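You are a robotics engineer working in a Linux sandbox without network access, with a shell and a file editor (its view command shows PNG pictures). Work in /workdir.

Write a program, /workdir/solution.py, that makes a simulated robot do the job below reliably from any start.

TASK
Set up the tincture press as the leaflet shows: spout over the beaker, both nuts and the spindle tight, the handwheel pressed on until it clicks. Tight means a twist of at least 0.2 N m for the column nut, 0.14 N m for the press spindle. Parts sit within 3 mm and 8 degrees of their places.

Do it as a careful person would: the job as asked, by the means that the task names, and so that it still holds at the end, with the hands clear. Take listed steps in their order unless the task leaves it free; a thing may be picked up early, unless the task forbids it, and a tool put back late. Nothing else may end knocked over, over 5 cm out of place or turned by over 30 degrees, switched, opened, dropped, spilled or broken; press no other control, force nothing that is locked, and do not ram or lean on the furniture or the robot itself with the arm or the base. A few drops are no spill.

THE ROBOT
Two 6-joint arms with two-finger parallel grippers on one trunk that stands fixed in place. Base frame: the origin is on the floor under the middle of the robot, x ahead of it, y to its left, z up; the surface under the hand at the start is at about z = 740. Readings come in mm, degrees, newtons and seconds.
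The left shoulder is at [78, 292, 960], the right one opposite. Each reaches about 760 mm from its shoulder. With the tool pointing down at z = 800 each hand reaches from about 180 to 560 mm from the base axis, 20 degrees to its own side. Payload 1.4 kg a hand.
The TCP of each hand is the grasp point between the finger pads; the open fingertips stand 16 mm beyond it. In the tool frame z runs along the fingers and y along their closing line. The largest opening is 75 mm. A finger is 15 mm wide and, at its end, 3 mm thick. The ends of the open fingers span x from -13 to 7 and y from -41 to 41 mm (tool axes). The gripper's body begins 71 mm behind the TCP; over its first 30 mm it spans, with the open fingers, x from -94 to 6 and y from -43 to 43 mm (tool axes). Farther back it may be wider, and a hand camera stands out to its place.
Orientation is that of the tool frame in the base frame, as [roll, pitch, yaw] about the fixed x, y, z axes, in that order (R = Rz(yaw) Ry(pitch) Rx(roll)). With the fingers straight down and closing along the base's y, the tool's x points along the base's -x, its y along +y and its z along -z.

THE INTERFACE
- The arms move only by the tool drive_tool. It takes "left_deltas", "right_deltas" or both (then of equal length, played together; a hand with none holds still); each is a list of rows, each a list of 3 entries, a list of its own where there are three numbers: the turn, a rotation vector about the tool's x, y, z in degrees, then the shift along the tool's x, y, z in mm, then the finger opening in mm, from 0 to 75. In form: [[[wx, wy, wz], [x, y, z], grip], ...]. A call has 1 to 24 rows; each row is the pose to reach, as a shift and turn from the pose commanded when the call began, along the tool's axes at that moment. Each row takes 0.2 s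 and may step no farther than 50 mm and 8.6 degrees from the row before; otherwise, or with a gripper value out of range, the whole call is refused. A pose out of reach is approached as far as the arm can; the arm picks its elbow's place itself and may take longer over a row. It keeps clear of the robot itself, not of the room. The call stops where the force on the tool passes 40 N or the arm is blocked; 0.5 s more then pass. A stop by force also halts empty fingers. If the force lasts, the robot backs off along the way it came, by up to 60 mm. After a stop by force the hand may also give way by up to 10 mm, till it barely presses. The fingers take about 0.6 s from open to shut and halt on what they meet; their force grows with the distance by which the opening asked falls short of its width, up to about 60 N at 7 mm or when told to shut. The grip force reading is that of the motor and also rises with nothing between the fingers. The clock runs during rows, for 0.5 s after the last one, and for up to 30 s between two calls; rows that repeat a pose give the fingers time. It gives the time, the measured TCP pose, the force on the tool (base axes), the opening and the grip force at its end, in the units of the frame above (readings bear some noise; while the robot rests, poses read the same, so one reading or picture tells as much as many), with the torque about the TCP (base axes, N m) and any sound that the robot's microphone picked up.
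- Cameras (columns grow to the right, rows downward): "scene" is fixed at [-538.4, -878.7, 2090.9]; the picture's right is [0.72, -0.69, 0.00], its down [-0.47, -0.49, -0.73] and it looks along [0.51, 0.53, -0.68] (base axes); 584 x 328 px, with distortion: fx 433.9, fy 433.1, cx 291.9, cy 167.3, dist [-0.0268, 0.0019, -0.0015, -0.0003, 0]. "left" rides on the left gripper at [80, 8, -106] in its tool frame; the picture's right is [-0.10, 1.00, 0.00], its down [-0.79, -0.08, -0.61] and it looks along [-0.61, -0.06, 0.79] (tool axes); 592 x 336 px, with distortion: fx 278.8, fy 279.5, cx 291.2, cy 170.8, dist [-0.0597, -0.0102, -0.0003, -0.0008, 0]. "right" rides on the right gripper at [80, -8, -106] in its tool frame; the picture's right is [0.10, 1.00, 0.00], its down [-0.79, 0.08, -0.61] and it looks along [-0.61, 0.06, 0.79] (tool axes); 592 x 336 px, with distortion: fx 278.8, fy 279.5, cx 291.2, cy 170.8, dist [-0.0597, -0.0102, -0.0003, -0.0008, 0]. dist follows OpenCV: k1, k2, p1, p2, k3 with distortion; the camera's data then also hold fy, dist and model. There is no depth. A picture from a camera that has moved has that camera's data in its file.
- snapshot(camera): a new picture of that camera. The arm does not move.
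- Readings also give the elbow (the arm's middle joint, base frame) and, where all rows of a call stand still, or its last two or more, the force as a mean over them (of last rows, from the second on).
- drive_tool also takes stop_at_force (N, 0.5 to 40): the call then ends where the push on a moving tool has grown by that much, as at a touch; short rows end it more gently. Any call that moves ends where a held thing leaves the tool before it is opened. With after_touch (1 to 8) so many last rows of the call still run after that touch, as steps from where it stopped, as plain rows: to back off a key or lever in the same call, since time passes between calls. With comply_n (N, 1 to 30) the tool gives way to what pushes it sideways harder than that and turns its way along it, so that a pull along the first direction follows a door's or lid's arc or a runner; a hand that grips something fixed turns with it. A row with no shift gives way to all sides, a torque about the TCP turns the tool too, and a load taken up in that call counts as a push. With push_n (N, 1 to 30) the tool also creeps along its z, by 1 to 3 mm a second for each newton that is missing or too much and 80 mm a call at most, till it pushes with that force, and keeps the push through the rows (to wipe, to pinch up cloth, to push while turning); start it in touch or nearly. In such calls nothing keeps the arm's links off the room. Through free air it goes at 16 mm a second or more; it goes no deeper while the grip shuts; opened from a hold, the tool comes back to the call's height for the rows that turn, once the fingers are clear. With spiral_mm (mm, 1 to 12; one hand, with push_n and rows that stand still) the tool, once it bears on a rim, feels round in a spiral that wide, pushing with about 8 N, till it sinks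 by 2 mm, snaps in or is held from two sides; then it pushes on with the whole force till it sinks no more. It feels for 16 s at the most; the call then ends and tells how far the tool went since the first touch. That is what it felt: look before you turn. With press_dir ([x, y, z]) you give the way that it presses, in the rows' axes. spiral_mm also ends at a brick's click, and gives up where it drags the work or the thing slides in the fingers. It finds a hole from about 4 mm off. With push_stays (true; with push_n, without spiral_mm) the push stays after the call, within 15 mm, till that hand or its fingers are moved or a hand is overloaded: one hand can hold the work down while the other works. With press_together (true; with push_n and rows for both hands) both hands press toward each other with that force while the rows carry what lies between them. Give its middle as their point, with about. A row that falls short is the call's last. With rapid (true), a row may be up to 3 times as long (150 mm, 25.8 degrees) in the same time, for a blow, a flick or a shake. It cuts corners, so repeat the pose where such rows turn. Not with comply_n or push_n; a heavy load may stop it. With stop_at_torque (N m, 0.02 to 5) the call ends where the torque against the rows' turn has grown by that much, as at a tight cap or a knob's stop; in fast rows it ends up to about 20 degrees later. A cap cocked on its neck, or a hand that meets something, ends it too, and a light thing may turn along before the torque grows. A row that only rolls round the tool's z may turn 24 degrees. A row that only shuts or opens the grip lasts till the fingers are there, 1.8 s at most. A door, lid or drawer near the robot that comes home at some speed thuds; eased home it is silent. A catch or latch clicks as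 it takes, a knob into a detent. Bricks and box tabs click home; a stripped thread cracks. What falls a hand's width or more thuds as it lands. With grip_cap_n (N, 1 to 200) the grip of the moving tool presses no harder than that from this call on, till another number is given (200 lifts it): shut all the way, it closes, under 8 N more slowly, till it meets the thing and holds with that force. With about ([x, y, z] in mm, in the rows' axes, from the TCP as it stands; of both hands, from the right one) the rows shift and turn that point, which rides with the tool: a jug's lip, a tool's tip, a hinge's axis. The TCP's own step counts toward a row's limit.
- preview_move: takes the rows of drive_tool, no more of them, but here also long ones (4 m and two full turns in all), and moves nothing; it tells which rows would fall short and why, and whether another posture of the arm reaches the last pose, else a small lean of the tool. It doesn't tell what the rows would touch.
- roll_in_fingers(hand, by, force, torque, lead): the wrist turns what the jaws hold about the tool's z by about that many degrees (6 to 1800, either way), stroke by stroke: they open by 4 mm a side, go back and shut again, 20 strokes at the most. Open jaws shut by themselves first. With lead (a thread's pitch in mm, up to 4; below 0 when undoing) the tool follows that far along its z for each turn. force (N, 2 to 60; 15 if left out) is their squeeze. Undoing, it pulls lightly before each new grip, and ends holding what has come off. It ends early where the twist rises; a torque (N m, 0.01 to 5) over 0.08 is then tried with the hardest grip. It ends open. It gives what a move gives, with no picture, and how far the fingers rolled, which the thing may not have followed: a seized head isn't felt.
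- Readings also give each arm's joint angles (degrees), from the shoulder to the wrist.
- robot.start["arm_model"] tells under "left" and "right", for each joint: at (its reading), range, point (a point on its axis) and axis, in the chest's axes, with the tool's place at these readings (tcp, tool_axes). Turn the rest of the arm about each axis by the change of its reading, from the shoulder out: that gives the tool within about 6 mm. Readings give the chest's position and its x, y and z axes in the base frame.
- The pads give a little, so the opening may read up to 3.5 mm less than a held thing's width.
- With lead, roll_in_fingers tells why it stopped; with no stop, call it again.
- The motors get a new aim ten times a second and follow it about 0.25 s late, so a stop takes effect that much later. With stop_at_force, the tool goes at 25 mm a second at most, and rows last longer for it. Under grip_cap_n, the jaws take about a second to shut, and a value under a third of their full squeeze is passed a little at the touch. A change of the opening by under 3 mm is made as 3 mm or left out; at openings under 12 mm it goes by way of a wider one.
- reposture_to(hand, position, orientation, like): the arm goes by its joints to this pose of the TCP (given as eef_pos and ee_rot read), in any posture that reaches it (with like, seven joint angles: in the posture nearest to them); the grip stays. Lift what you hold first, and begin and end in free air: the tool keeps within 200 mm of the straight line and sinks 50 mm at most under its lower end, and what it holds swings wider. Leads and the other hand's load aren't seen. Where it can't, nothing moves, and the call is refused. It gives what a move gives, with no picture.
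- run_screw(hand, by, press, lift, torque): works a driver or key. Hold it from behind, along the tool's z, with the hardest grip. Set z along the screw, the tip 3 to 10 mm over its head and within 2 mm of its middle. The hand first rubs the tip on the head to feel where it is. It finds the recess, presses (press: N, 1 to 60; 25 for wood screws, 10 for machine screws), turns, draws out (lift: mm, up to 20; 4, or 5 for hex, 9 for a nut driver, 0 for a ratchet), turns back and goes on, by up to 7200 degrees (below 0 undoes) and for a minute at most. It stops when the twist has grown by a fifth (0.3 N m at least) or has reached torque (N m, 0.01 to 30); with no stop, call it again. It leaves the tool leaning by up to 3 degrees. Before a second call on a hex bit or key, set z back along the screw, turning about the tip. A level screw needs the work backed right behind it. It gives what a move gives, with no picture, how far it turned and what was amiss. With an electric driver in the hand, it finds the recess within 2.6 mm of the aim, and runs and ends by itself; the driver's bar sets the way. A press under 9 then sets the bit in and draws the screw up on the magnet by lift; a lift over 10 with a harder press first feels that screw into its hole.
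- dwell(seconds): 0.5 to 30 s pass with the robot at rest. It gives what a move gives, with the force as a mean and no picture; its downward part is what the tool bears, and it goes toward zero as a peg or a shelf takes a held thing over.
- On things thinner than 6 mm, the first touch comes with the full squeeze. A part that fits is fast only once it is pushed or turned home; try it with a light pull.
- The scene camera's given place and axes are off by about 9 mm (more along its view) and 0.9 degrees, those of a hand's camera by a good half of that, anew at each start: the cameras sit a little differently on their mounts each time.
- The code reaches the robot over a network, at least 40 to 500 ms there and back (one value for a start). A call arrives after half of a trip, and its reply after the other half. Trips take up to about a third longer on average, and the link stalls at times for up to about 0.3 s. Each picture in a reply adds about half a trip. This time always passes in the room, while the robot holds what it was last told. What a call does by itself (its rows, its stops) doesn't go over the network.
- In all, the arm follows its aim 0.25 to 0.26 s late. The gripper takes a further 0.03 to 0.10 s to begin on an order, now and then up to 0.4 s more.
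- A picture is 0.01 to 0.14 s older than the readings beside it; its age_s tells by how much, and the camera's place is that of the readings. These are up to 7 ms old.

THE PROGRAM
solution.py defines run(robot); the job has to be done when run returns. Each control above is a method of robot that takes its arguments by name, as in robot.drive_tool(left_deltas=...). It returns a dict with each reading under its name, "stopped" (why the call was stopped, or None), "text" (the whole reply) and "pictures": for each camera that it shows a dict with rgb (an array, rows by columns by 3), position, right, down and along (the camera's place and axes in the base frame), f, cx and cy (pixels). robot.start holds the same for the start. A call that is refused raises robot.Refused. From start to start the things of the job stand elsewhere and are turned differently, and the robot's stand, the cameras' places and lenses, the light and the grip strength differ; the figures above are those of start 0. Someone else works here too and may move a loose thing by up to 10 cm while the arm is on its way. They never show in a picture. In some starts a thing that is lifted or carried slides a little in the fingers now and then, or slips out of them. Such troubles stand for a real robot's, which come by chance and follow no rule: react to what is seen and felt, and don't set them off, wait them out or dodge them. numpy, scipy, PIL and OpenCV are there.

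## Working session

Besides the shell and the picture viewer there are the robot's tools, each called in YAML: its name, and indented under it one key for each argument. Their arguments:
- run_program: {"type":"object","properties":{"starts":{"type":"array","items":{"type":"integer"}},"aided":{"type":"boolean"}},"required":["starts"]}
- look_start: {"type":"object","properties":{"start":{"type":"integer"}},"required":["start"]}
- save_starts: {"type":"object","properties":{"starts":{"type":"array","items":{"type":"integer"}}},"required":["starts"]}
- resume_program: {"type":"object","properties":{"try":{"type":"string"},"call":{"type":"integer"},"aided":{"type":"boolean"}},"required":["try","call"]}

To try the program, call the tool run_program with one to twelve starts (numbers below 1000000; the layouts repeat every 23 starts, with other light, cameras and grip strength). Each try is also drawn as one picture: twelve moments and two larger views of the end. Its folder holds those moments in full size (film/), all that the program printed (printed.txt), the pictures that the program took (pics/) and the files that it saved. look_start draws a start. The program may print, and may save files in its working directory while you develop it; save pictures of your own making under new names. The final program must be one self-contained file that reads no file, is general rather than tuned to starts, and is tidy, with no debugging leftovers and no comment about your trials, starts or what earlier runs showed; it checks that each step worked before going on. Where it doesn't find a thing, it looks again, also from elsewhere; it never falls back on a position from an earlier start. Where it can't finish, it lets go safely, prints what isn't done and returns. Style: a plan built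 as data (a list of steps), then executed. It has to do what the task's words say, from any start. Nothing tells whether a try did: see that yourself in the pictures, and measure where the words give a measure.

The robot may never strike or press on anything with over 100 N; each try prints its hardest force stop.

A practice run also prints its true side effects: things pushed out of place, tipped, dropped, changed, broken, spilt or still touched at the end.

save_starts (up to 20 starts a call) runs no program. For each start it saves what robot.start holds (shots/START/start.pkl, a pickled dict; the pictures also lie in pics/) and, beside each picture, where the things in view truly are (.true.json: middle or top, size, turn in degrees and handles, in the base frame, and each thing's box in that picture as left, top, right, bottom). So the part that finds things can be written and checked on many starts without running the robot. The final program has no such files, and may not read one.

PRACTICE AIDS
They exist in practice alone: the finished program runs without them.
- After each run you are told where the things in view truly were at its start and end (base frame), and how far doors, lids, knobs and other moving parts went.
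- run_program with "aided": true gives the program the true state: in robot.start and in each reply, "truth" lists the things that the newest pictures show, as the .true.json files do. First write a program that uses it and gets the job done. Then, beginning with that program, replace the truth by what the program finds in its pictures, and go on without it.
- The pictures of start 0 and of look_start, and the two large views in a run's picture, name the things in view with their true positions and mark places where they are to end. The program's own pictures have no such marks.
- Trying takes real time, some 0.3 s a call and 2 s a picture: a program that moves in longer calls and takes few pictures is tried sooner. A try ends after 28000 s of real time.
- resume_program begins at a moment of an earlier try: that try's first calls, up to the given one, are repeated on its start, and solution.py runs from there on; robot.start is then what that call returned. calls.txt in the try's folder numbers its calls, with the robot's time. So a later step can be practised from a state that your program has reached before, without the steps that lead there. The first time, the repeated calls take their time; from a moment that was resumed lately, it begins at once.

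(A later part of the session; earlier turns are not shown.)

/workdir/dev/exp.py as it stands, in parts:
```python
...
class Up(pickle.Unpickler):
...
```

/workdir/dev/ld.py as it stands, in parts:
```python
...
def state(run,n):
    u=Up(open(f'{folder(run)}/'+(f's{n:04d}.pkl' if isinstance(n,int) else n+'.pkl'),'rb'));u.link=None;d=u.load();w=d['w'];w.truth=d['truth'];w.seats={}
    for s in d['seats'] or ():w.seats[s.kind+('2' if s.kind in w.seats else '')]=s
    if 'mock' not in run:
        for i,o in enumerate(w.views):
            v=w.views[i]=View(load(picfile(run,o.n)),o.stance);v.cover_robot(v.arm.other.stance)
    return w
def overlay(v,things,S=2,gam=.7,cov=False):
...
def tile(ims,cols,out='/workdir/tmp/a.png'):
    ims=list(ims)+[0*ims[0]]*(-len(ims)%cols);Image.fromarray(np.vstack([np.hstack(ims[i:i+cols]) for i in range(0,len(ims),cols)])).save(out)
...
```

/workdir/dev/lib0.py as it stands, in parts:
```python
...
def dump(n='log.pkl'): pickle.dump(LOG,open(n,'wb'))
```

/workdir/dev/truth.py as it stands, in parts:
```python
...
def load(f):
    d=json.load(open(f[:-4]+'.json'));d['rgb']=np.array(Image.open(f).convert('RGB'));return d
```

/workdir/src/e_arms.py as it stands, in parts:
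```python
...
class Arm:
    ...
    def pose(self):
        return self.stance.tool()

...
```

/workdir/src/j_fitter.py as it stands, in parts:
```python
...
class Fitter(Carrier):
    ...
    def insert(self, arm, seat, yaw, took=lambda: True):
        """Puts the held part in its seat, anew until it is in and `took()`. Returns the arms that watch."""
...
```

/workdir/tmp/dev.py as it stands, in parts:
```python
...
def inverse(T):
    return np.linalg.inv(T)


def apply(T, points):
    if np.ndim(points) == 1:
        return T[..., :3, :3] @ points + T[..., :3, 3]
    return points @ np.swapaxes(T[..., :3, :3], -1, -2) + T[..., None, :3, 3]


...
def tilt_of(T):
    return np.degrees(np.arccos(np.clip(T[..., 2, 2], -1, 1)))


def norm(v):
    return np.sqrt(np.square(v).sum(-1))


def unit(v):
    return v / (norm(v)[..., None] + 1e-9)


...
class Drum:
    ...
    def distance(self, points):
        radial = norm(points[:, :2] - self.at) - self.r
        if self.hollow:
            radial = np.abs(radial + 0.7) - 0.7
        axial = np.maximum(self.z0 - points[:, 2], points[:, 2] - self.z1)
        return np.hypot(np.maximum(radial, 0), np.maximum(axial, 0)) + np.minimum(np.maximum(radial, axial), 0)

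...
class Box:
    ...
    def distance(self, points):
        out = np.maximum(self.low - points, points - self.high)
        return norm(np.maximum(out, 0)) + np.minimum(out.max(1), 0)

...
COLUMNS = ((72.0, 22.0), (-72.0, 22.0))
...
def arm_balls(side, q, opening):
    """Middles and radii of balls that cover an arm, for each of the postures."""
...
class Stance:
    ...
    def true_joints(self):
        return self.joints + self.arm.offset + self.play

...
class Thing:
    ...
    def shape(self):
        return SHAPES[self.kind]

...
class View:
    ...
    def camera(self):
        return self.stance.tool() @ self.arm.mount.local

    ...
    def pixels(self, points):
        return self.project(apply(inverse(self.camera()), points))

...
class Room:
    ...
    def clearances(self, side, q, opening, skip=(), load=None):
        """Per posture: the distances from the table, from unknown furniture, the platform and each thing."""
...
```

```bash
cd /workdir; cat src/j_fitter.py; cat dev/exp.py; cat dev/ld.py; cat dev/nt.sh mk.sh dev/mk2.sh
```

```text
# ---------------------------------------------------------------- putting the press together

HOVER = 22.0
# Where to try, in mm from the seat's middle, when a part will not go in.
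FEELERS = ((0, 0, 0), (0, 0, 0), (0.9, 0, 0), (-0.9, 0, 0), (0, 0.9, 0), (0, -0.9, 0))
# Forces (N) and sizes of shaking that ease a part down once it has entered.
EASINGS = ((3, 1.3), (3, 2.0), (5, 1.3), (2, 2.6), (6, 2.0))
# Grips for turning an upright part.
TWIST_GRIPS = {"nut": pinch(3, 6, np.arange(0.0, 61, 5)), "spindle": pinch(62, 6, np.arange(0.0, 91, 7.5))}


@dataclass(eq=False)
class Seat:
    """Where a part belongs. `entry`, `halt` and `slack` are heights above its home."""
    kind: str
    on: str  # the part that it is centred on
    height: float  # of its underside over that part's
    entry: float  # where it first meets what guides it
    halt: float = 0.0  # how far the hand takes it
    slack: float = 1.8  # how much higher still counts as in
    at: tuple = PEDESTAL
    holes: tuple = (0.0,)
    aim: float = 1.0  # how exactly it must be lined up
    reach: float = 430.0  # up to which distance from the shoulder the arm is exact enough
    watched: bool = False  # whether the other hand's camera helps from the start
    pitch: float = 0.0  # of its thread
    thing: Thing = None

    def strain(self, distance):
        return (np.maximum(distance - self.reach, 0) / 80) ** 2 + (np.maximum(275 - distance, 0) / 40) ** 2


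class Fitter(Carrier):
    """Seats, screws on and presses on the parts."""

    def part_for(self, seat):
        """The part for a seat; of the nuts, one that is still loose."""
        if seat.thing is None:
            loose = [thing for thing in self.parts if thing.kind == seat.kind and thing.parent is None]
            return min(loose, key=lambda thing: norm(thing.position - self.place(seat)[:3, 3]))
        return seat.thing

    def place(self, seat, yaw=0.0, rise=0.0):
        on = self.part(seat.on)
        x, y, _ = apply(on.pose, np.r_[seat.at, 0] if on is self.base else on.shape.height * UP)
        return pose(rot_z(yaw_of(self.base.pose) + yaw), [x, y, on.position[2] + seat.height + rise])

    def rise(self, seat):
        return seat.thing.position[2] - self.place(seat)[2, 3]

    def place_base(self, seats):
        """Draws the base to where the arms work well on those seats."""
        def merit(places):
            total = 0.0
            for seat in seats:
                spot, part = apply(places, np.r_[seat.at, 0]), self.part_for(seat)
                far = [reach_of(side, part.middle) > 590 and side != self.nearest_side(part) for side in SIGN]
                reaches = [reach_of(side, spot) for side in SIGN]
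                total += np.min([seat.strain(reach) + RELAY * relay for reach, relay in zip(reaches, far)], 0)
                total += seat.watched * (np.maximum(np.max(reaches, 0) - 520, 0) / 200) ** 2
            return total

        for _ in range(4):
            if not self.haul(self.base, merit, merit(self.base.pose) - RELAY):
                break

    def seating(self, seat):
        """Prices an arm's grips for seating the part."""
        def costs(side, grips):
            T, rise = self.place(seat, 0, seat.halt), seat.entry + HOVER - seat.halt
            if seat.pitch:
                found = self.room.sweeps(side, seat.thing, T, grips, 0, rise, 135)[0]
            else:
                found = self.room.seat_costs(side, seat.thing, T @ HANDLING[seat.kind].spins, grips, rise).min(0)
            return found + seat.strain(reach_of(side, T[:3, 3]))

        return costs

    def watch(self, arm, seat):
        """Brings the other hand's camera to look at the seat from the side. Returns the arms that see it."""
        points = apply(self.place(seat), grid(seat.holes, [0], seat.entry + np.array([-12.0, -4, 4, 12, 20])))
        q = self.room.vantage(arm.other, points, [15, 28, 42], [260, 320, 390, 480], crosswise=True)
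        if q is None:
            return [arm]
        if norm(q - arm.other.joints) > 20:
            self.travel(arm.other, q, 0)
        return [arm, arm.other]

    def see_seat(self, arm, eyes, seat, slip=1.0):
        self.see_held(arm, eyes, self.base, self.part(seat.on), slip=slip)

    def touch_down(self, arm, eyes, seat, yaw, aside):
        """Lines the part up just over its seat, then lowers it by the shoulder alone, while friction holds the rest."""
        thing, holes = seat.thing, np.outer(seat.holes, [1.0, 0, 0])
        for patience in (0.8, 1.0, 1.2, 1.5, 2.0):
            arc = twists(arm.side, arm.stance.true_joints(), thing.position)[:3, 1]
            q = solve(arm.side, shifted(self.place(seat, yaw, seat.entry), aside) @ inverse(thing.local))
            arm.settle(forward(arm.side, q + [0, 6 / arc[2], 0, 0, 0, 0]), speed=8)
            self.see_seat(arm, eyes, seat, 0.3)
            off = apply(thing.pose, holes) - apply(self.place(seat, yaw, seat.entry), holes) - aside
            above = off[:, 2].mean()
            if norm((off - arc * above / arc[2])[:, :2]).max() < patience * seat.aim:
                break
        q = arm.aim.copy()
        q[1] = arm.joints[1] - (above + 4) / arc[2] - arm.sag[1] + STICTION[1] * arm.friction[1] + 0.3
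        arm.run(list(np.linspace(arm.aim, q, 6)[1:]) + [q])
        self.see_seat(arm, eyes, seat, 0.5)

    def ease_down(self, arm, eyes, seat, yaw):
        """Pushes the part lightly and shakes it. Tells whether it went all the way in."""
        thing = seat.thing
        for number, (force, shake) in enumerate(EASINGS):
            rise = self.rise(seat)
            if number > 1:
                arm.glide(self.place(seat, yaw, rise + 3) @ inverse(thing.local), speed=4)
            to = seat.halt if rise < seat.entry - 3 else max(seat.halt, seat.entry - 8)
            arm.bear([self.place(seat, yaw, to) @ inverse(thing.local)], thing.local[:3, 3],
                     -force * UP * (seat.kind != "herb"), shake=shake)
            self.see_seat(arm, eyes, seat)
            if self.rise(seat) < seat.halt + seat.slack:
                return True
            if self.rise(seat) > seat.entry - 3:
                return False
        return False

    def insert(self, arm, seat, yaw, took=lambda: True):
        """Puts the held part in its seat, anew until it is in and `took()`. Returns the arms that watch."""
        thing = seat.thing
        self.park(arm.other)
        self.travel(arm, self.place(seat, yaw, seat.entry + HOVER) @ inverse(thing.local))
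        for trial, aside in enumerate(FEELERS):
            eyes = self.watch(arm, seat) if seat.watched or trial else [arm]
            self.see_seat(arm, eyes, seat)
            self.touch_down(arm, eyes, seat, yaw, aside)
            if self.ease_down(arm, eyes, seat, yaw) and took():
                return eyes
            arm.bear([self.place(seat, yaw, seat.entry + 9) @ inverse(thing.local)], thing.local[:3, 3], 0 * UP, 6, 1.3)
        raise Setback(f"the {seat.kind} would not go in")

    def stack(self, seat):
        """Sets a part in its seat, lets go, and looks whether it sits right."""
        thing = seat.thing = self.part_for(seat)
        arm, spins = self.fetch(thing, self.seating(seat)), HANDLING[seat.kind].spins
        costs = self.room.seat_costs(arm.side, thing, self.place(seat, 0, seat.halt) @ spins, inverse(thing.local)[None],
                                     seat.entry + HOVER - seat.halt)
        yaw = HANDLING[seat.kind].turns[self.best(costs)[0]]
        eyes = self.insert(arm, seat, yaw)
        arm.relax()
        self.let_go(arm, self.base, raised(thing.pose, -seat.halt), (1.5, 1.5, 1.5, 2, 2, 2))
        self.see(eyes, self.base, self.part(seat.on), thing)
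        miss = inverse(self.place(seat, yaw)) @ thing.pose
        flaw = max(norm(miss[:2, 3]) / 2.5, miss[2, 3] / (seat.slack + 1), tilt_of(miss) / 4,
                   abs(yaw_of(miss)) / 5 if seat.kind == "pan" else 0)
        if flaw > 1 + self.whim / 3 and thing.support >= 0.4 and not seat.halt:
            raise Setback(f"the {seat.kind} sits askew")
        self.settle_in(seat, max(0, self.rise(seat)) if seat.kind == "wheel" else 0)
        for view in self.views:
            self.belief.match(view, thing, 0.5)

    def settle_in(self, seat, rise):
        """Takes the part to stand upright on its seat's axis."""
        T = pose(rot_z(yaw_of(seat.thing.pose)), self.place(seat, 0, rise)[:3, 3])
        self.belief.put(seat.thing, self.base, inverse(self.base.pose) @ T, (0.7, 0.7, 1, 0.4, 0.4, 2))

    def turn(self, arm, T, grip, first, last, force):
        """Swings the hand round a part at T to the last of two yaws, bearing down. Tells how far it stays behind."""
        def yaw():
            middle = (first + last) / 2
            return middle + wrap(yaw_of(inverse(T) @ arm.pose @ inverse(grip)) - middle)

        hands = T @ pose(rot_z(np.linspace(yaw(), last, 17)[1:])) @ grip
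        with contextlib.suppress(Stop):
            arm.bear(list(hands), apply(inverse(grip), grip[2, 3] * UP), -force * UP, speed=35)
        return abs(yaw() - last)

    def start_thread(self, seat):
        """Sets the part on its thread and turns it until a light pull no longer lifts it."""
        thing = seat.thing
        arm = self.fetch(thing, self.seating(seat))
        (cost,), (first,), (last,) = self.room.sweeps(
            arm.side, thing, self.place(seat, 0, seat.halt), inverse(thing.local)[None], 0, seat.entry + HOVER - seat.halt, 135)

        def took():
            self.park(arm.other)
            T, grip = self.place(seat, 0, self.rise(seat)), inverse(thing.local)
            self.turn(arm, T, grip, first, last, 4)
            height = thing.position[2]
            arm.bear([arm.pose], thing.local[:3, 3], 4 * UP, shake=1.3)
            lifted = thing.position[2] - height
            arm.relax()
            if lifted > 4:
                self.turn(arm, raised(T, lifted), grip, last, first, 0)
            return lifted <= 4

        self.insert(arm, seat, first, took)
        self.let_go(arm, self.base, pose(rot_z(yaw_of(thing.pose)), self.place(seat, 0, seat.halt - 1)[:3, 3]), (0.7, 0.7, 2, 0.4, 0.4, 2))

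    def screw_on(self, seat):
        """Starts a part on its thread and turns it, stroke by stroke, until the hardest grip moves it no more."""
        thing = seat.thing = self.part_for(seat)
        if thing.parent is not self.base:
            self.start_thread(seat)
        handling, grips, rise = HANDLING[seat.kind], TWIST_GRIPS[seat.kind], max(self.rise(seat), 0)
        sweeps = np.array([self.room.sweeps(arm.side, thing, self.place(seat, 0, rise), grips, rise, 0, 210) for arm in self.arms])
        a, g = self.best(sweeps[:, 0] + (180 - tilt_of(grips)) / 50)
        arm, grip, (first, last) = self.arms[a], grips[g], sweeps[a, 1:, g]
        self.park(arm.other)
        self.travel(arm, backed_off(self.place(seat, first, rise) @ grip, 30), handling.loose)
        self.see([arm], self.base, thing)
        tight = at_home = 0
        for _ in range(int((rise / seat.pitch + 3) * 360 / (first - last) * 1.5)):
            T = self.place(seat, 0, max(self.rise(seat), 0))
            if norm(arm.pose[:3, 3] - (T @ pose(rot_z(first)) @ grip)[:3, 3]) > 2.5:
                arm.settle(T @ pose(rot_z(first)) @ grip, speed=10)
            lag = self.stroke(arm, seat, T, grip, first, last)
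            self.settle_in(seat, max(self.rise(seat) - seat.pitch * (first - last) / 360, 0))
            at_home += (first - last) * (self.rise(seat) < seat.slack / 2)
            tight = tight + 1 if lag > 1.8 and self.rise(seat) < 2 * seat.slack else 0
            self.turn(arm, self.place(seat, 0, self.rise(seat)), grip, last, first, 0)
            self.see([arm], self.base, thing)
            if tight == 2 or at_home > 360 * (1 + seat.slack / seat.pitch):
                return self.withdraw(arm, 30)
        raise Setback(f"the {seat.kind} did not come tight")

    def stroke(self, arm, seat, T, grip, first, last):
        """Grips, turns and lets go. Tells by how many degrees the hand lagged at the end."""
        handling = HANDLING[seat.kind]
        arm.jaws(0, 3, grip_cap_n=handling.force)
        if abs(arm.opening - handling.width) > 5:
            arm.jaws(handling.loose)
            raise Setback(f"the jaws missed the {seat.kind}")
        lag = self.turn(arm, T, grip, first, last, 2)
        arm.run([arm.joints - arm.sag] * 4, [0, 0, handling.loose, handling.loose])
        return lag

    def press_on(self, seat):
        """Sets a part in its seat and presses on its middle, harder and harder, until it clicks."""
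        if seat.thing is None or seat.thing.parent is not self.base:
            self.link.clicks = 0
            self.stack(seat)
        if self.link.clicks:
            return
        thing, top = seat.thing, seat.thing.shape.height * UP
        hands = pokes(apply(thing.pose, top) + 2 * UP, ANY_TURN, np.arange(0.0, 61, 5), [0])
        tips = apply(inverse(hands), apply(thing.pose, top))
        costs = [self.room.costs(arm.side, [hands, backed_off(hands, 25)], 0)
                 + [norm(arm.strain(q, tip, UP)) * 4 for q, tip in zip(solve(arm.side, hands), tips)] for arm in self.arms]
        a, k = self.best(np.array(costs))
        arm, hold = self.arms[a], inverse(thing.pose) @ hands[k]
        self.park(arm.other)
        self.travel(arm, backed_off(hands[k], 25), 0)
        self.see([arm], self.base, thing)
        arm.settle(thing.pose @ hold, speed=6)
        for force in (4, 10, 15, 20, 25, 30, 35):
            if not self.link.clicks:
                arm.bear([raised(thing.pose @ hold, -3)], tips[k], -force * UP, shake=1.0)
        arm.relax()
        self.withdraw(arm, 30)
        if not self.link.clicks:
            raise Setback(f"the {seat.kind} did not click")

    def recover(self):
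        """Frees the hands after a setback; what one of them holds is set down on the table."""
        for arm in self.arms:
            thing = arm.held
            arm.relax()
            if thing is None:
                if self.room.margins(arm, arm.stance.true_joints()[None], arm.opening)[0] < 15:
                    arm.jaws(min(75, arm.opening + 12), 3)
                    self.withdraw(arm, 45)
            elif thing.kind != "pan" and arm.opening < HANDLING[thing.kind].width - 8:
                arm.held = None
                self.belief.put(thing, None, lying(thing.kind, *thing.middle[:2]), doubt_on_table(thing.kind, 10))
                self.withdraw(arm, 45)
                self.search(thing, [], norm(CELLS - thing.middle[:2]) < 200)
            else:
                if slack(solve(arm.side, raised(arm.pose, 30))) > 0:
                    arm.glide(raised(arm.pose, 30), speed=6)
                self.set_down(arm, *self.room.stops(thing))

    def clear_off(self):
        for arm in self.arms:
            self.park(arm)


import pickle,traceback,time,os
np.set_printoptions(precision=1,suppress=True,linewidth=250)
KIND={'press base':'base','small beaker':'beaker','drip pan':'pan','drain plate':'plate','press basket':'basket','herb bundle':'herb','press piston':'piston','pressure block':'block','crossbar':'bar','column nut':'nut','press spindle':'spindle','handwheel':'wheel','screw rest':'rest'}
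OUT=open('notes.txt','w')
class W: tag='';w=None;r=None;depth=0;keep=True;steps=None;resume=None
def note(*a): print(f'{W.r.n:4d} {W.r.t:4.0f}'+' '*W.depth,*a,file=OUT,flush=True)
class Spy:
    def __init__(s,r): s.r=r;s.start=r.start;s.Refused=r.Refused;s.n=0;s.t=0;s.last=[];s.rep=r.start;s.see(r.start)
    def see(s,rep):
        tr=rep.get('truth') or []
        if isinstance(tr,dict):tr=tr.get('things',[])
        s.last=[t for t in tr if t['name'] in KIND] or s.last
    def __getattr__(s,name):
        def f(**k):
            rep=getattr(s.r,name)(**k);s.n+=1;s.see(rep);s.t=rep.get('time_s',s.t)
            if name!='snapshot':s.rep=rep
            extra=[l for l in rep['text'].split('\n') if l and not l.startswith(('left','right','time_s','chest'))]
            if extra and name!='snapshot':note('#',name,' | '.join(extra)[:300])
            return rep
        return f
class Pk(pickle.Pickler):
    def persistent_id(s,o):
        if isinstance(o,type) and globals().get(o.__name__) is o:return ('c',o.__name__)
        if isinstance(o,Link):return ('l',o.clicks)
    def reducer_override(s,o):
        if isinstance(o,View):return (object.__new__,(View,),{k:v for k,v in vars(o).items() if k not in('rgb','image','covered','edge_maps')})
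        if isinstance(o,np.ndarray) and o.dtype==np.float32 and o.size>30000:return (np.float32,(o.astype(np.float16),))
        return NotImplemented
class Up(pickle.Unpickler):
    def persistent_load(s,p):
        if p[0]=='c':return globals()[p[1]]
        if s.link is not None:s.link.clicks=p[1]
        return s.link
def keep(name):
    if W.keep:
        with open(name,'wb') as f:Pk(f,4).dump(dict(w=W.w,n=W.r.n,truth=W.r.last,tag=W.tag,seats=getattr(W,'seats',None)))
def tell(t):
    c=t.middle if t.kind!='pan' else apply(t.pose,np.array([0,-11.6,11]));tr=sorted([x for x in W.r.last if KIND[x['name']]==t.kind],key=lambda x:norm(x['centre']-c))
    return f'{t.kind} s{t.support:.2f} '+(f"e{(c-tr[0]['centre']).round().astype(int)} z{tr[0]['centre'][2]-740:.0f} t{tilt_of(t.pose):.0f}/{tr[0]['tilt']}" if tr else f'{t.middle.round()}')
def brief(o):
    if isinstance(o,Arm):return o.side[0].upper()
    if isinstance(o,(Thing,Seat)):return o.kind
    if o is None:return '-'
    if isinstance(o,(bool,np.bool_,int,str)):return str(o)
    if isinstance(o,float):return f'{o:.1f}'
    if isinstance(o,Haul):return f'haul c{o.cost:.1f} {brief(o.arm)} pt{o.point} pitch{180-tilt_of(o.hand):.0f} to{o.path[-1][:2,3].round()} way{[t.kind for t in o.in_the_way]}'
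    if isinstance(o,np.ndarray) and o.size<=3:return str(o)
    if isinstance(o,np.ndarray) and o.shape==(4,4):return f'{o[:3,3].round()}p{180-tilt_of(o):.0f}'
    if isinstance(o,(list,tuple)) and len(o)<4:return '('+' '.join(map(brief,o))+')'
    return '.'
def traced(cls,name,after=None,before=True):
    f=getattr(cls,name)
    def g(self,*a,**k):
        if before:note(name,*map(brief,a))
        W.depth+=1
        try:r=f(self,*a,**k)
        finally:W.depth-=1
        if after:note('>',name,after(self,r,*a))
        return r
    setattr(cls,name,g)
def rel(w,seat):
    D=inverse(w.place(seat))@seat.thing.pose;return f'rel{D[:3,3]} tilt{tilt_of(D):.1f} yaw{yaw_of(D):.0f} '+tell(seat.thing)
def lagof(a):return f'lag{a.aim+a.sag-a.joints}'
_look=Arm.look
def look(self):
    v=_look(self);v.n=W.r.n;return v
Arm.look=look
_see=Scout.see
def see(self,arms,*wanted,**k):
    r=_see(self,arms,*wanted,**k);keep(f's{W.r.n:04d}.pkl');note('see',*[a.side[0] for a in arms],*[tell(t) for t in dict.fromkeys(wanted)]);return r
Scout.see=see
traced(Scout,'survey',lambda w,r:[a.offset for a in w.arms].__repr__().replace('array','')+' '+'; '.join(tell(t) for t in w.things))
traced(Scout,'search',lambda w,r,t,*a:f'{r} '+tell(t));traced(Scout,'examine');traced(Scout,'confirm',lambda w,r,a,t:f'{r} '+tell(t),False)
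traced(Carrier,'grasp',lambda w,r,a,t,g:f'local{t.local[:3,3]} open{a.opening} pitch{180-tilt_of(a.pose):.0f} '+tell(t))
for n in 'take','set_down','put_aside','draw_near','free_up','let_go':traced(Carrier,n)
traced(Carrier,'plan_haul',lambda w,r,*a:brief(r),False);traced(Carrier,'drag',lambda w,r,a,t,*x:tell(t)+f' at{t.middle.round()} yaw{yaw_of(t.pose):.0f}')
traced(Fitter,'insert',lambda w,r,a,s,*x:f'reach{reach_of(a.side,s.thing.position):.0f} pitch{180-tilt_of(a.pose):.0f}')
traced(Fitter,'touch_down',lambda w,r,a,e,s,*x:rel(w,s),False);traced(Fitter,'ease_down',lambda w,r,a,e,s,*x:f'{r} '+rel(w,s)+' '+lagof(a),False)
_turn=Fitter.turn
def turn(self,arm,*a):
    r=_turn(self,arm,*a);W.tq=W.r.rep[arm.side+'_torque'];return r
Fitter.turn=turn
traced(Fitter,'stack',lambda w,r,s:rel(w,s),False)
traced(Fitter,'stroke',lambda w,r,a,s,T,g,f,l:f'{f-l:.0f} lag {r:.1f} T{W.tq} '+rel(w,s),False);traced(Fitter,'recover');traced(Fitter,'start_thread')
def succeeds(action,*arguments):
    try:action(*arguments)
    except Setback as e:
        note('SETBACK',e,[f.name for f in traceback.extract_tb(e.__traceback__) if f.name not in('g','succeeds')]);return False
    return True
_carry=carry_out
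def carry_out(fitter,step):
    W.w=fitter;k=W.plan.index(step)
    if W.steps is not None and k not in W.steps:return True
    W.tag=next((a.kind for a in step.arguments if isinstance(a,Seat)),step.action.__name__);keep(f'step{k:02d}.pkl');note('STEP',k,step.says);ok=_carry(fitter,step);note('DONE' if ok else 'FAILED',k,W.tag);return ok
_plan=make_plan
def make_plan():
    W.plan=_plan();W.seats=[s.arguments[0] for s in W.plan if s.arguments and isinstance(s.arguments[0],Seat)];return W.plan
_run=run
def run(robot):
    W.r=Spy(robot)
    try:
        if W.resume is None:_run(W.r)
        else:
            u=Up(open(W.resume,'rb'));u.link=Link(W.r);d=u.load();W.r.n=d['n'];make_plan()
            for s,o in zip(W.seats,d['seats']):s.thing=o.thing
            all(carry_out(d['w'],s) or not s.needed for s in W.plan[int(W.resume[-6:-4]):])
    except Exception:note(traceback.format_exc());print('EXC')
    note('END cpu',round(time.process_time()))
# load saved states of a run: from ld import *; w=state('018_start0',123)
import os;os.environ['OPENBLAS_NUM_THREADS']='1'
import sys,glob,pickle,time;sys.path.insert(0,'/workdir/dev')
_cwd=os.getcwd();os.chdir('/workdir/tmp')
exec(compile(''.join(open(f).read() for f in sorted(glob.glob('/workdir/src/[a-y]_*.py'))),'/workdir/tmp/dev.py','exec'))
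_src=open('/workdir/dev/exp.py').read();exec(_src[_src.index('class Up('):_src.index('def keep(')]);os.chdir(_cwd)
from truth import load,KIND
from PIL import Image
np.set_printoptions(precision=2,suppress=True,linewidth=220)
def folder(run):return run if '/' in run else f'/workdir/runs/{run}'
def picfile(run,n):
    snaps=[int(l.split()[0]) for l in open(f'{folder(run)}/calls.txt') if 'snapshot' in l]
    pics=sorted([f for f in glob.glob(f'{folder(run)}/pics/*.png') if 'scene' not in f and not f.split('/')[-1].startswith('000')],key=lambda f:int(f.split('/')[-1].split('_')[0]))
    return pics[snaps.index(n)-len(snaps)]
def state(run,n):
    u=Up(open(f'{folder(run)}/'+(f's{n:04d}.pkl' if isinstance(n,int) else n+'.pkl'),'rb'));u.link=None;d=u.load();w=d['w'];w.truth=d['truth'];w.seats={}
    for s in d['seats'] or ():w.seats[s.kind+('2' if s.kind in w.seats else '')]=s
    if 'mock' not in run:
        for i,o in enumerate(w.views):
            v=w.views[i]=View(load(picfile(run,o.n)),o.stance);v.cover_robot(v.arm.other.stance)
    return w
def overlay(v,things,S=2,gam=.7,cov=False):
    im=cv2.resize((255*(v.rgb/255.)**gam).astype(np.uint8),None,fx=S,fy=S,interpolation=cv2.INTER_CUBIC)
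    if cov:
        for c in cv2.findContours(v.covered,cv2.RETR_LIST,cv2.CHAIN_APPROX_SIMPLE)[0]:cv2.polylines(im,[c*S],True,(255,255,0))
    for t in things:
        P,D,w=v.outline(t,things)
        if not len(P):continue
        T=t.pose;uv,n,m=v.linearise(inverse(v.camera()),apply(T,P),D@T[:3,:3].T);d,c=v.find_edges(uv,n,w,2)
        for p,ok in zip(uv,(c>.2)&(np.abs(d)<1.2)):cv2.circle(im,tuple(((p+.5)*S-.5).round().astype(int).tolist()),1,(0,255,0) if ok else (255,0,0),-1)
    return im[::-1,::-1]
def crop(v,things,at,half=(100,70),S=3):
    u=(v.size-1-v.pixels(at)).round().astype(int);u=np.clip(u,half,v.size-half)
    return overlay(v,things,S)[S*(u[1]-half[1]):S*(u[1]+half[1]),S*(u[0]-half[0]):S*(u[0]+half[0])]
def tile(ims,cols,out='/workdir/tmp/a.png'):
    ims=list(ims)+[0*ims[0]]*(-len(ims)%cols);Image.fromarray(np.vstack([np.hstack(ims[i:i+cols]) for i in range(0,len(ims),cols)])).save(out)
def plan_view(w,extra=(),S=.6):
    im=np.full((int(800*S),int(1500*S),3),255,np.uint8);f=lambda P:np.c_[(750-P[:,1])*S,(850-P[:,0])*S].round().astype(np.int32)
    for t in w.things:cv2.polylines(im,[cv2.convexHull(f(t.skin))],True,(0,0,0));cv2.putText(im,t.kind,tuple(f(t.middle[None])[0].tolist()),0,.4,(200,0,0))
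    for P in extra:cv2.polylines(im,[cv2.convexHull(f(P))],True,(0,160,0))
    for h in SIGN:
        for r in (3,490,615,700):cv2.circle(im,tuple(f(shoulder(h)[None])[0].tolist()),int(r*S),(190,190,255))
    cv2.polylines(im,[cv2.convexHull(f(PLATFORM.skin))],True,(99,99,99));return im
if __name__=='__main__':
    run=sys.argv[1];ims=[]
    for a in sys.argv[2:]:
        n,_,k=a.partition(':');w=state(run,int(n))
        ims+=[crop(v,w.things,(w.seats[k].thing if k in w.seats and w.seats[k].thing else w.part(k)).middle) if k else overlay(v,w.things,1 if len(sys.argv)>4 else 2) for v in w.views]
    tile(ims,2 if ims[0].shape[1]<700 and len(ims)>1 else 1)
# usage: nt.sh RUN START FROM TO [all]; notes between two call numbers
awk -v a=$3 -v b=$4 '$1>=a && $1<=b' runs/$1_start$2/notes.txt | { if [ -z "$5" ]; then grep -v " see \|  search \|> search\|let_go"; else cat; fi; } | sed 's/^ *\([0-9]*\) *[0-9]* /\1 /;s/  */ /g;s/\[ /[/g;s/\.\]/]/g;s/\. / /g' | cut -c1-${C:-170}
# dev build: tmp/dev.py; with "s" as first argument also solution.py
cat src/[a-y]_*.py dev/exp.py > tmp/dev.py; python -m py_compile tmp/dev.py
if [ "$1" = s ]; then shift; cat tmp/dev.py $(for f in "$@"; do echo dev/$f.py; done) > solution.py; python -m py_compile solution.py; fi
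# usage: mk2.sh L ... ; runs mocks two at a time
sh mk.sh
printf '%s\n' "$@" | xargs -P2 -I{} sh -c 'python dev/mock.py {} > tmp/m{}.txt 2>&1'
for a in "$@"; do tail -${N:-3} tmp/m$a.txt; grep -h "FAIL\|SETB\|Error\|MOCK\|^  File" tmp/mock/$a/notes.txt | tail -${K:-8} | cut -c1-170; done
```

```bash
cd /workdir; ls runs | tail -12; grep -n "STEP\|DONE\|FAILED\|SETB" runs/018_start1/notes.txt | cut -c1-150; grep -n "STEP\|DONE\|FAILED\|SETB" runs/018_start14/notes.txt | cut -c1-120
```

```text
017_start7
017_start8
018_start0
018_start1
018_start11
018_start14
018_start18
018_start2
018_start20
018_start3
018_start5
018_start7
1:   0    0 STEP 0 find the parts
8:  20   39 DONE 0 g
9:  20   39 STEP 1 draw the base near
13:  22   72 SETBACK the arm held back from the robot's body ['place_base', 'haul', 'put_aside', 'take', 'park', 'travel', 'run', 'drive']
18:  26  108 SETBACK the arm held back from the robot's body ['place_base', 'haul', 'put_aside', 'take', 'travel', 'run', 'drive']
23:  30  142 SETBACK the arm held back from the robot's body ['place_base', 'haul', 'put_aside', 'take', 'travel', 'run', 'drive']
25:  32  144 FAILED 1 place_base
26:  32  144 STEP 2 stand the beaker in the brass ring
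49:  56  182 DONE 2 beaker
50:  56  182 STEP 3 set the drip pan in the steel ring, its spout over the beaker
122: 207  403 SETBACK the pan would not go in ['stack', 'insert']
198: 364  628 SETBACK the pan would not go in ['stack', 'insert']
274: 521  861 SETBACK the pan would not go in ['stack', 'insert']
285: 536  921 SETBACK the arm held back from the robot's body ['stack', 'fetch', 'take', 'park', 'travel', 'run', 'drive']
288: 540  957 SETBACK the arm held back from the robot's body ['stack', 'fetch', 'take', 'travel', 'run', 'drive']
290: 542  959 FAILED 3 pan
1:   0    0 STEP 0 find the parts
4:  17   19 DONE 0 g
5:  17   19 STEP 1 draw the base near
16:  27   66 SETBACK the jaws missed the plate ['place_base', 'haul', 'put_aside', 'take', 'grasp']
47:  63  139 SETBACK stopped in row 4 (left hand): the held thing left the tool; the commanded pose is now the measured 
57:  78  172 DONE 1 place_base
58:  78  172 STEP 2 stand the beaker in the brass ring
82: 104  224 DONE 2 beaker
83: 104  224 STEP 3 set the drip pan in the steel ring, its spout over the beaker
118: 162  340 SETBACK the pan sits askew ['stack']
143: 197  409 DONE 3 pan
144: 197  409 STEP 4 lay the drain plate on the pan's pin
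178: 249  514 DONE 4 plate
179: 249  514 STEP 5 stand the basket round the plate
203: 276  573 DONE 5 basket
204: 276  573 STEP 6 put the herb bundle in the basket
227: 300  626 DONE 6 herb
228: 300  626 STEP 7 put the piston in the basket
252: 326  678 DONE 7 piston
253: 326  678 STEP 8 set the pressure block on the piston
275: 348  719 DONE 8 block
276: 348  719 STEP 9 draw the base nearer
285: 361  750 DONE 9 place_base
286: 361  750 STEP 10 lay the crossbar on the columns
311: 397  815 DONE 10 bar
312: 397  815 STEP 11 tighten the first column nut
366: 525 1169 DONE 11 nut
367: 525 1169 STEP 12 tighten the second column nut
426: 657 1517 DONE 12 nut
427: 657 1517 STEP 13 screw the spindle in tight
484: 773 1808 DONE 13 spindle
485: 773 1808 STEP 14 press the handwheel on until it clicks
509: 812 1891 DONE 14 wheel
510: 812 1891 STEP 15 take the hands clear
511: 813 1894 DONE 15 clear_off
```

```bash
cd /workdir; C=200 sh dev/nt.sh 018 1 56 125 all | head -60; python dev/ld.py 018_start1 $(ls runs/018_start1/s00[6-9]*.pkl | sed 's/.*s00//;s/.pkl//' | head -8 | sed 's/$/:pan/' | tr '\n' ' '); ls runs/018_start1/s00[6-9]*.pkl | head -8
```

```text
56 see l base s0.82 e[0 -1 1] z102 t0/0 beaker s0.67 e[1 -2 -1] z40 t1/0
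56 > stack rel[-0.1 -0.5 -0.4] tilt0.4 yaw143 beaker s0.67 e[0 -2 -1] z40 t0/0
56 DONE 2 beaker
56 STEP 3 set the drip pan in the steel ring, its spout over the beaker
56 take pan .
58 see l
58 search pan (.) .
58 > search True pan s0.92 e[0 1 0] z11 t0/0
58 > confirm True pan s0.92 e[0 1 0] z11 t0/0
58 grasp L pan [22 -31 24]p30
60 see l pan s0.91 e[0 1 0] z11 t0/0
62 see l pan s0.86 e[0 1 0] z11 t0/0
65 see l pan s0.71 e[1 2 0] z54 t1/2
65 > grasp local[8 36.8 25.4] open3.4 pitch29 pan s0.71 e[1 2 0] z54 t1/2
65 insert L pan 0
67 see l base s0.67 e[0 -1 1] z102 t0/0 pan s0.88 e[1 -1 1] z104 t1/2
69 see l base s0.63 e[0 -1 1] z102 t0/0 pan s0.85 e[1 -1 0] z95 t2/1
71 see l base s0.71 e[0 -1 1] z102 t0/0 pan s0.85 e[0 -1 0] z96 t1/0
73 see l base s0.69 e[0 0 1] z102 t0/0 pan s0.87 e[0 -2 -1] z96 t2/0
75 see l base s0.70 e[0 0 0] z103 t0/0 pan s0.89 e[0 -2 0] z95 t2/1
77 see l base s0.73 e[0 0 1] z102 t0/0 pan s0.89 e[0 -1 -1] z96 t1/0
79 see l base s0.73 e[0 0 0] z103 t0/0 pan s0.89 e[0 -2 -1] z96 t2/0
79 > touch_down rel[3.2 -0.2 22 ] tilt1.5 yaw-1 pan s0.89 e[0 -2 -1] z96 t2/0
81 see l base s0.66 e[-1 0 0] z103 t0/0 pan s0.86 e[0 -2 0] z94 t3/2
81 > ease_down False rel[6 1.3 20.9] tilt2.9 yaw-1 pan s0.86 e[0 -2 0] z94 t3/2 lag[0.5 3.2 1.5 -0.1 2.9 0.8]
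85 see l r base s0.69 e[0 0 1] z102 t0/0 pan s0.89 e[1 -1 -1] z97 t1/1
88 see l r base s0.65 e[0 0 1] z102 t0/0 pan s0.87 e[1 -2 0] z95 t2/1
91 see l r base s0.72 e[0 0 1] z102 t0/0 pan s0.88 e[1 -2 0] z95 t2/1
94 see l r base s0.73 e[0 0 1] z102 t0/0 pan s0.86 e[1 -1 -1] z96 t2/0
97 see l r base s0.67 e[0 0 1] z102 t0/0 pan s0.86 e[1 -1 -1] z96 t1/0
100 see l r base s0.66 e[0 0 1] z102 t0/0 pan s0.86 e[1 -1 -1] z96 t1/0
103 see l r base s0.67 e[0 0 0] z103 t0/0 pan s0.90 e[1 -1 0] z95 t2/1
103 > touch_down rel[4 0 21.6] tilt1.8 yaw-1 pan s0.90 e[1 -1 0] z95 t2/1
106 see l r base s0.69 e[0 0 0] z103 t0/0 pan s0.86 e[1 -1 -1] z94 t3/2
106 > ease_down False rel[6.3 0.9 20.2] tilt3.0 yaw-1 pan s0.86 e[1 -1 -1] z94 t3/2 lag[0.5 3.3 1.2 0.2 3 0.9]
110 see l r base s0.69 e[0 0 1] z102 t0/0 pan s0.90 e[1 -1 0] z96 t1/1
113 see l r base s0.69 e[0 0 1] z102 t0/0 pan s0.88 e[0 -1 0] z95 t2/1
116 see l r base s0.66 e[0 0 1] z102 t0/0 pan s0.88 e[1 -1 0] z95 t1/0
119 see l r base s0.71 e[0 0 0] z103 t0/0 pan s0.88 e[1 -1 0] z96 t1/1
122 see l r base s0.67 e[0 0 1] z102 t0/0 pan s0.88 e[0 -1 0] z95 t1/1
125 see l r base s0.72 e[0 0 0] z103 t0/0 pan s0.87 e[0 -1 0] z96 t1/0
runs/018_start1/s0060.pkl
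runs/018_start1/s0062.pkl
runs/018_start1/s0065.pkl
runs/018_start1/s0067.pkl
runs/018_start1/s0069.pkl
runs/018_start1/s0071.pkl
runs/018_start1/s0073.pkl
runs/018_start1/s0075.pkl
```

View /workdir/tmp/a.png

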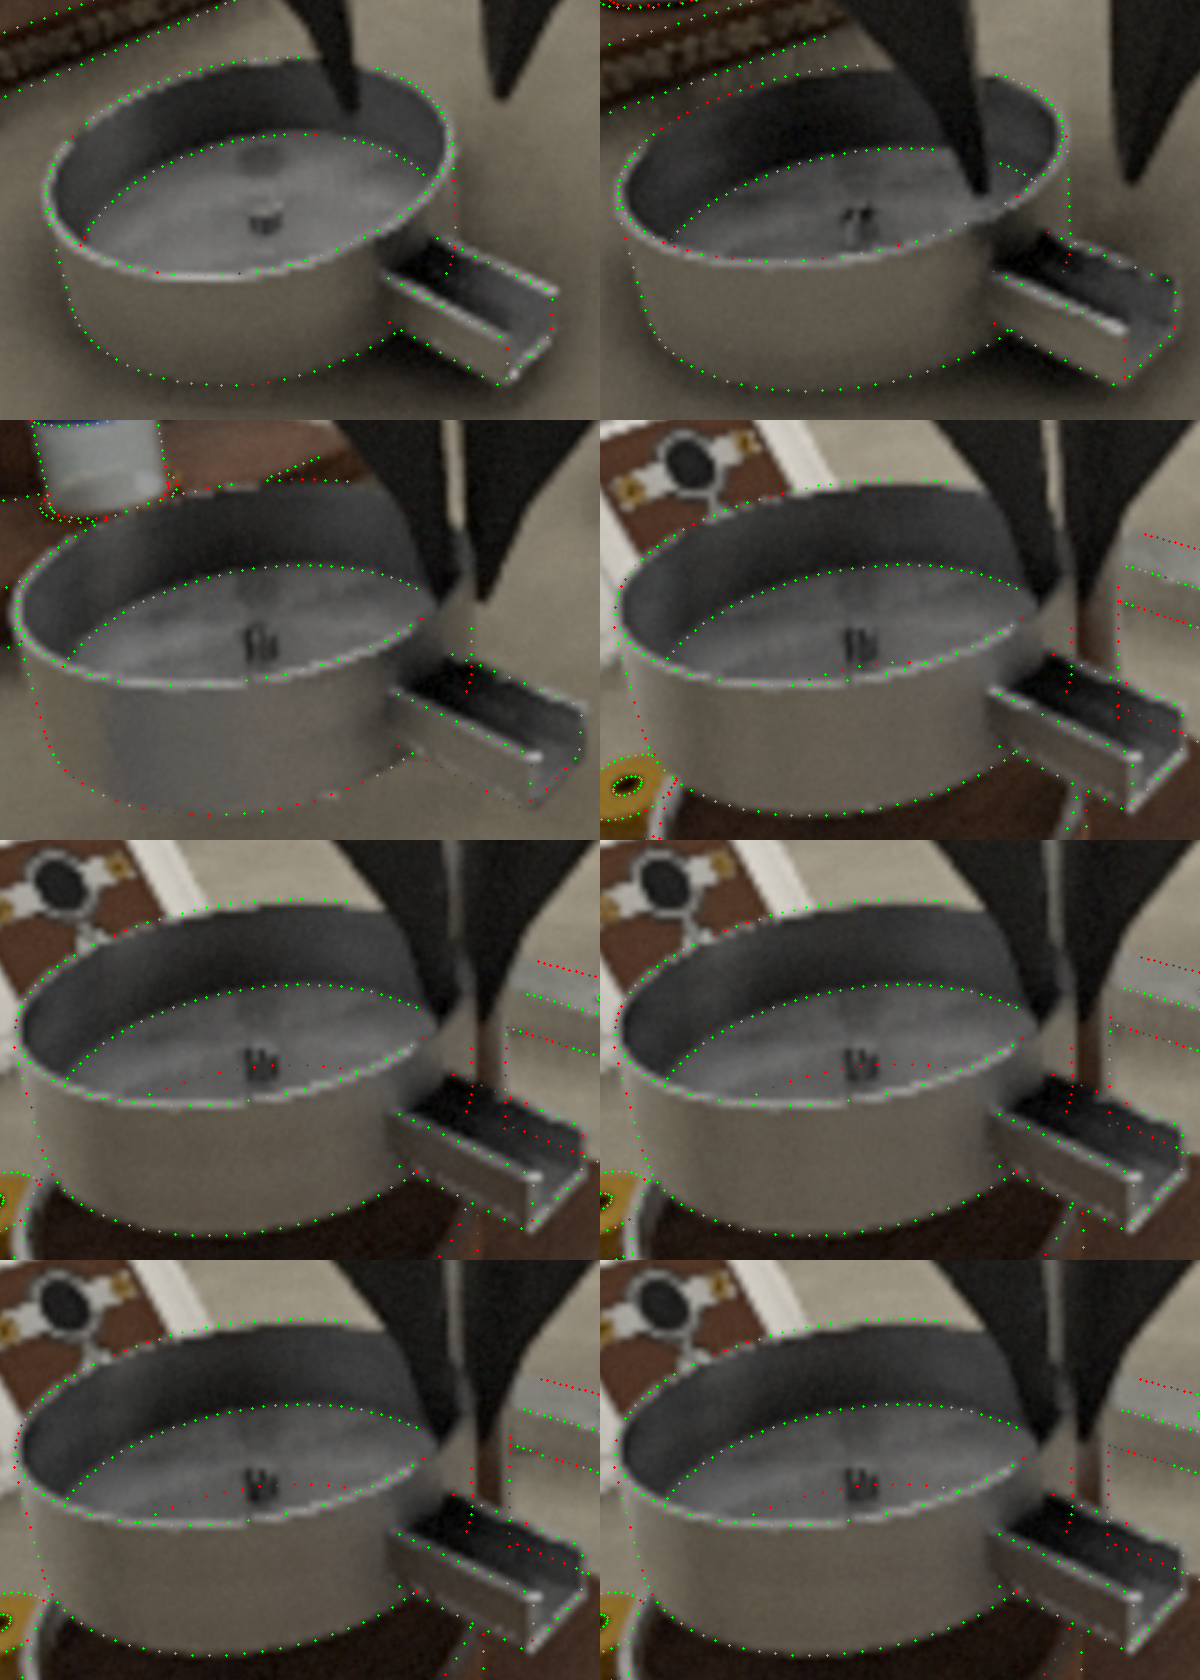

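```bash
cd /workdir; cat > tmp/t3.py <<'E'
import sys;sys.path.insert(0,'/workdir/dev')
from ld import *
run=sys.argv[1];ims=[]
for a in sys.argv[2:]:
    w=state(run,int(a))
    for arm in w.arms:
        q=arm.stance.true_joints()
        things=[t for t in w.things if not isinstance(t.parent,Arm)]
        g=w.room.clearances(arm.side,q[None],arm.opening)[0]
        print(a,arm.side,'q',q.round(),'lag',(arm.aim+arm.sag-arm.joints).round(1),'tcp',arm.pose[:3,3].round(),'pitch',round(180-tilt_of(arm.pose)),{k:round(x) for k,x in zip(['table','room','plat']+[t.kind for t in things],g) if x<35})
        pts,r=arm_balls(arm.side,q,arm.opening)
        d=w.base.shape.distance(apply(inverse(w.base.pose),pts))-r;k=d.argmin()
        print('   nearest ball',k,'tool',apply(inverse(arm.pose),pts[k]).round(),'r',r[k],'gap',d[k].round(1))
        loc=apply(inverse(arm.pose)@w.base.pose,np.array([[*c,205] for c in COLUMNS]));print('   studs in tool',loc.round())
    ims+=[overlay(v,w.things,2) for v in w.views]
tile(ims,1)
E
python tmp/t3.py 018_start1 106
```

```text
106 left q [ 29.  44.  76.  33.  73. -25.] lag [0.5 3.3 1.2 0.2 3.  0.9] tcp [502.  23. 850.] pitch 32 {'base': 16}
   nearest ball 220 tool [-70. -20. -96.] r 32.0 gap 16.2
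   studs in tool [[ -96.  -13.  -52.]
 [  -7.   84. -112.]]
106 right q [ 29.  10. 112.  15.  96.   6.] lag [ 0.1  1.1  0.1 -1.   0.3  0.2] tcp [ 448. -102.  937.] pitch 44 {}
   nearest ball 99 tool [-8.  0. 16.] r 0.0 gap 83.8
   studs in tool [[ -76.   43.   60.]
 [-129.  167.  110.]]
```

View /workdir/tmp/a.png

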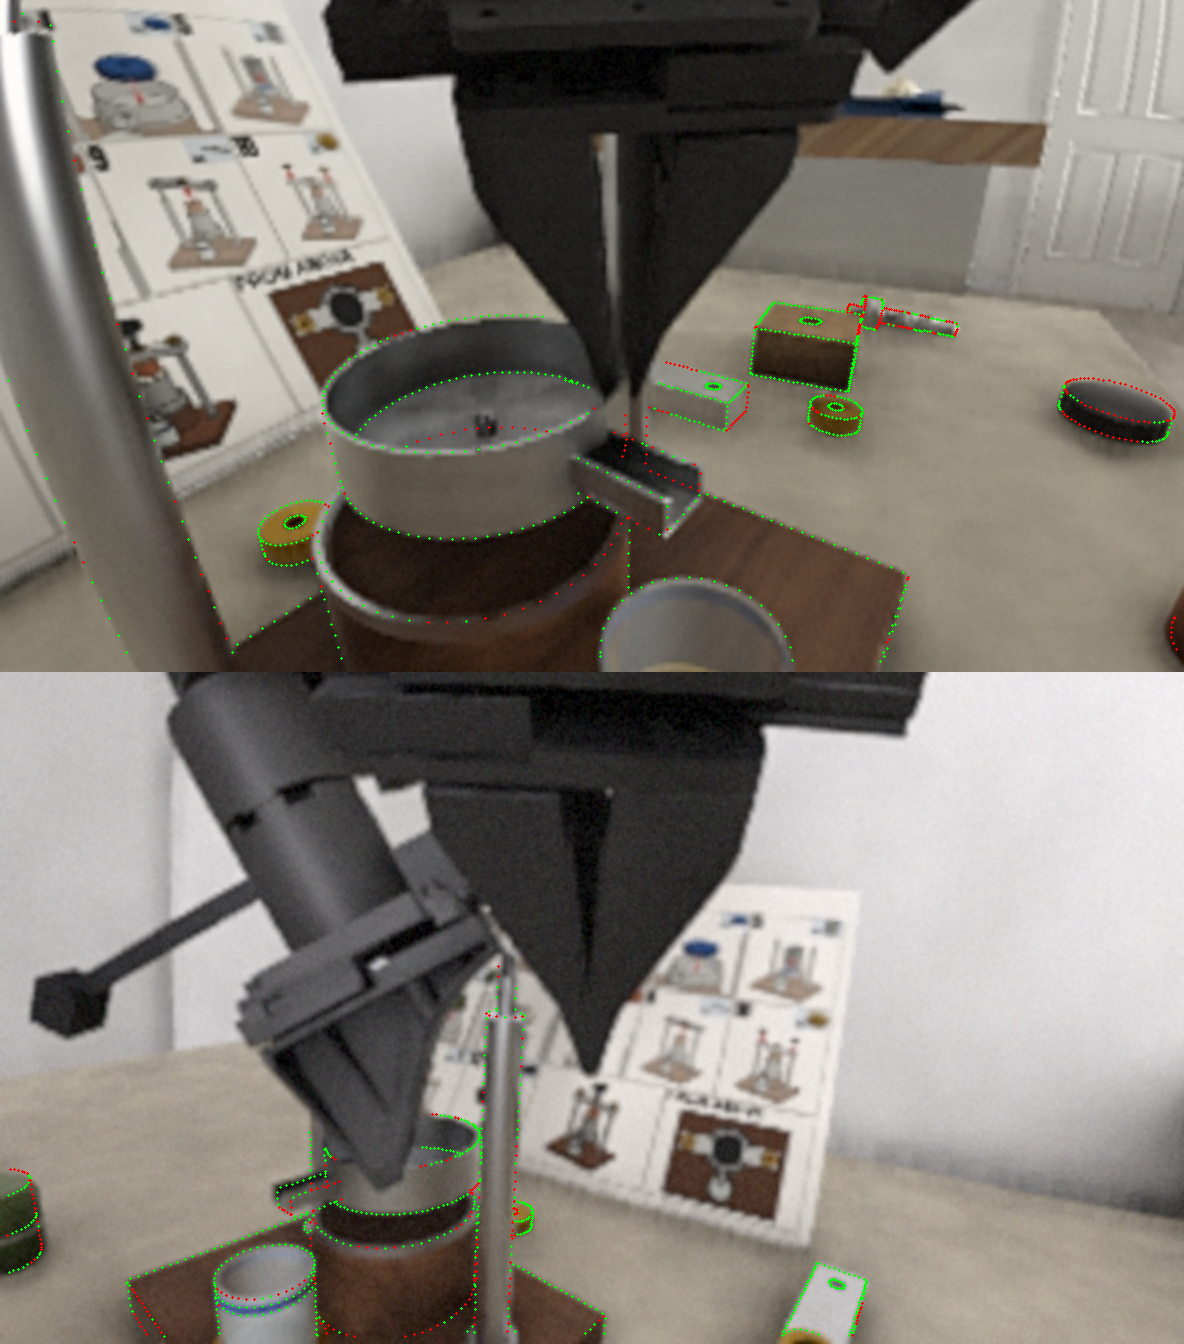

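```bash
cd /workdir; cat > tmp/t4.py <<'E'
import sys;sys.path.insert(0,'/workdir/dev')
from ld import *
# find views in which the other gripper is seen from the side / from the front
out=[]
for run in ['018_start1','018_start14','018_start2','018_start3','018_start7','018_start20']:
    for f in sorted(glob.glob(f'/workdir/runs/{run}/s0*.pkl'))[::2]:
        u=Up(open(f,'rb'));u.link=None;d=u.load();w=d['w']
        if len(w.views)<2:continue
        for i,v in enumerate(w.views):
            o=v.arm.other;T=o.pose;e=apply(inverse(T),v.camera()[:3,3])-[-44,0,-70]
            uv=v.pixels(apply(T,np.array([[-94,0,-70],[0,0,10],[6,0,-100],[-44,0,-160.]])))
            ok=((uv>5)&(uv<v.size-5)).all(1).sum()
            out.append((run,d['n'],i,ok,norm(e),*unit(e),o.opening,o.side))
pickle.dump(out,open('/workdir/tmp/t4.pk','wb'))
for key in (6,5,7):
    seen=set();print('axis',key)
    for o in sorted([o for o in out if o[3]>=3],key=lambda o:-abs(o[key])):
        k=(o[0],round(o[5],1),round(o[6],1),o[2])
        if k in seen:continue
        seen.add(k);print(o[:4],np.array(o[4:9]),o[9])
        if len(seen)>5:break
E
python tmp/t4.py
```

```text
axis 6
('018_start20', 304, 1, np.int64(4)) [280.69  -0.04  -1.    -0.02  39.1 ] left
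('018_start20', 292, 1, np.int64(4)) [283.39  -0.06  -1.    -0.    39.1 ] left
('018_start14', 563, 1, np.int64(4)) [313.24   0.1   -0.99  -0.02  26.8 ] left
('018_start3', 529, 1, np.int64(4)) [284.25  -0.1   -0.99  -0.11  39.5 ] left
('018_start14', 423, 1, np.int64(4)) [254.74  -0.02   0.99   0.15  26.5 ] right
('018_start14', 392, 1, np.int64(4)) [250.32  -0.18   0.98   0.13  29.8 ] right
axis 5
('018_start1', 258, 1, np.int64(4)) [302.63  -0.67  -0.71  -0.23   3.6 ] left
('018_start1', 131, 1, np.int64(4)) [291.82  -0.63  -0.76  -0.14   3.4 ] left
('018_start14', 249, 1, np.int64(4)) [309.43   0.63  -0.74  -0.24  57.8 ] left
('018_start1', 200, 1, np.int64(4)) [303.6   -0.62  -0.75  -0.24   3.4 ] left
('018_start1', 175, 1, np.int64(4)) [254.92  -0.49  -0.85   0.18   3.4 ] left
('018_start1', 181, 1, np.int64(4)) [254.    -0.49  -0.85   0.19   3.4 ] left
axis 7
('018_start2', 133, 0, np.int64(3)) [288.76   0.02   0.33   0.94   0.  ] right
('018_start2', 164, 1, np.int64(4)) [297.54  -0.07  -0.63   0.77  38.9 ] left
('018_start2', 164, 0, np.int64(4)) [313.2   -0.03   0.68   0.73   0.  ] right
('018_start14', 703, 0, np.int64(3)) [286.62  -0.04  -0.81   0.59   0.  ] left
('018_start14', 154, 1, np.int64(4)) [348.35  -0.24   0.78  -0.58   4.  ] left
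('018_start14', 136, 1, np.int64(4)) [344.06  -0.26   0.77  -0.58   4.  ] left
```

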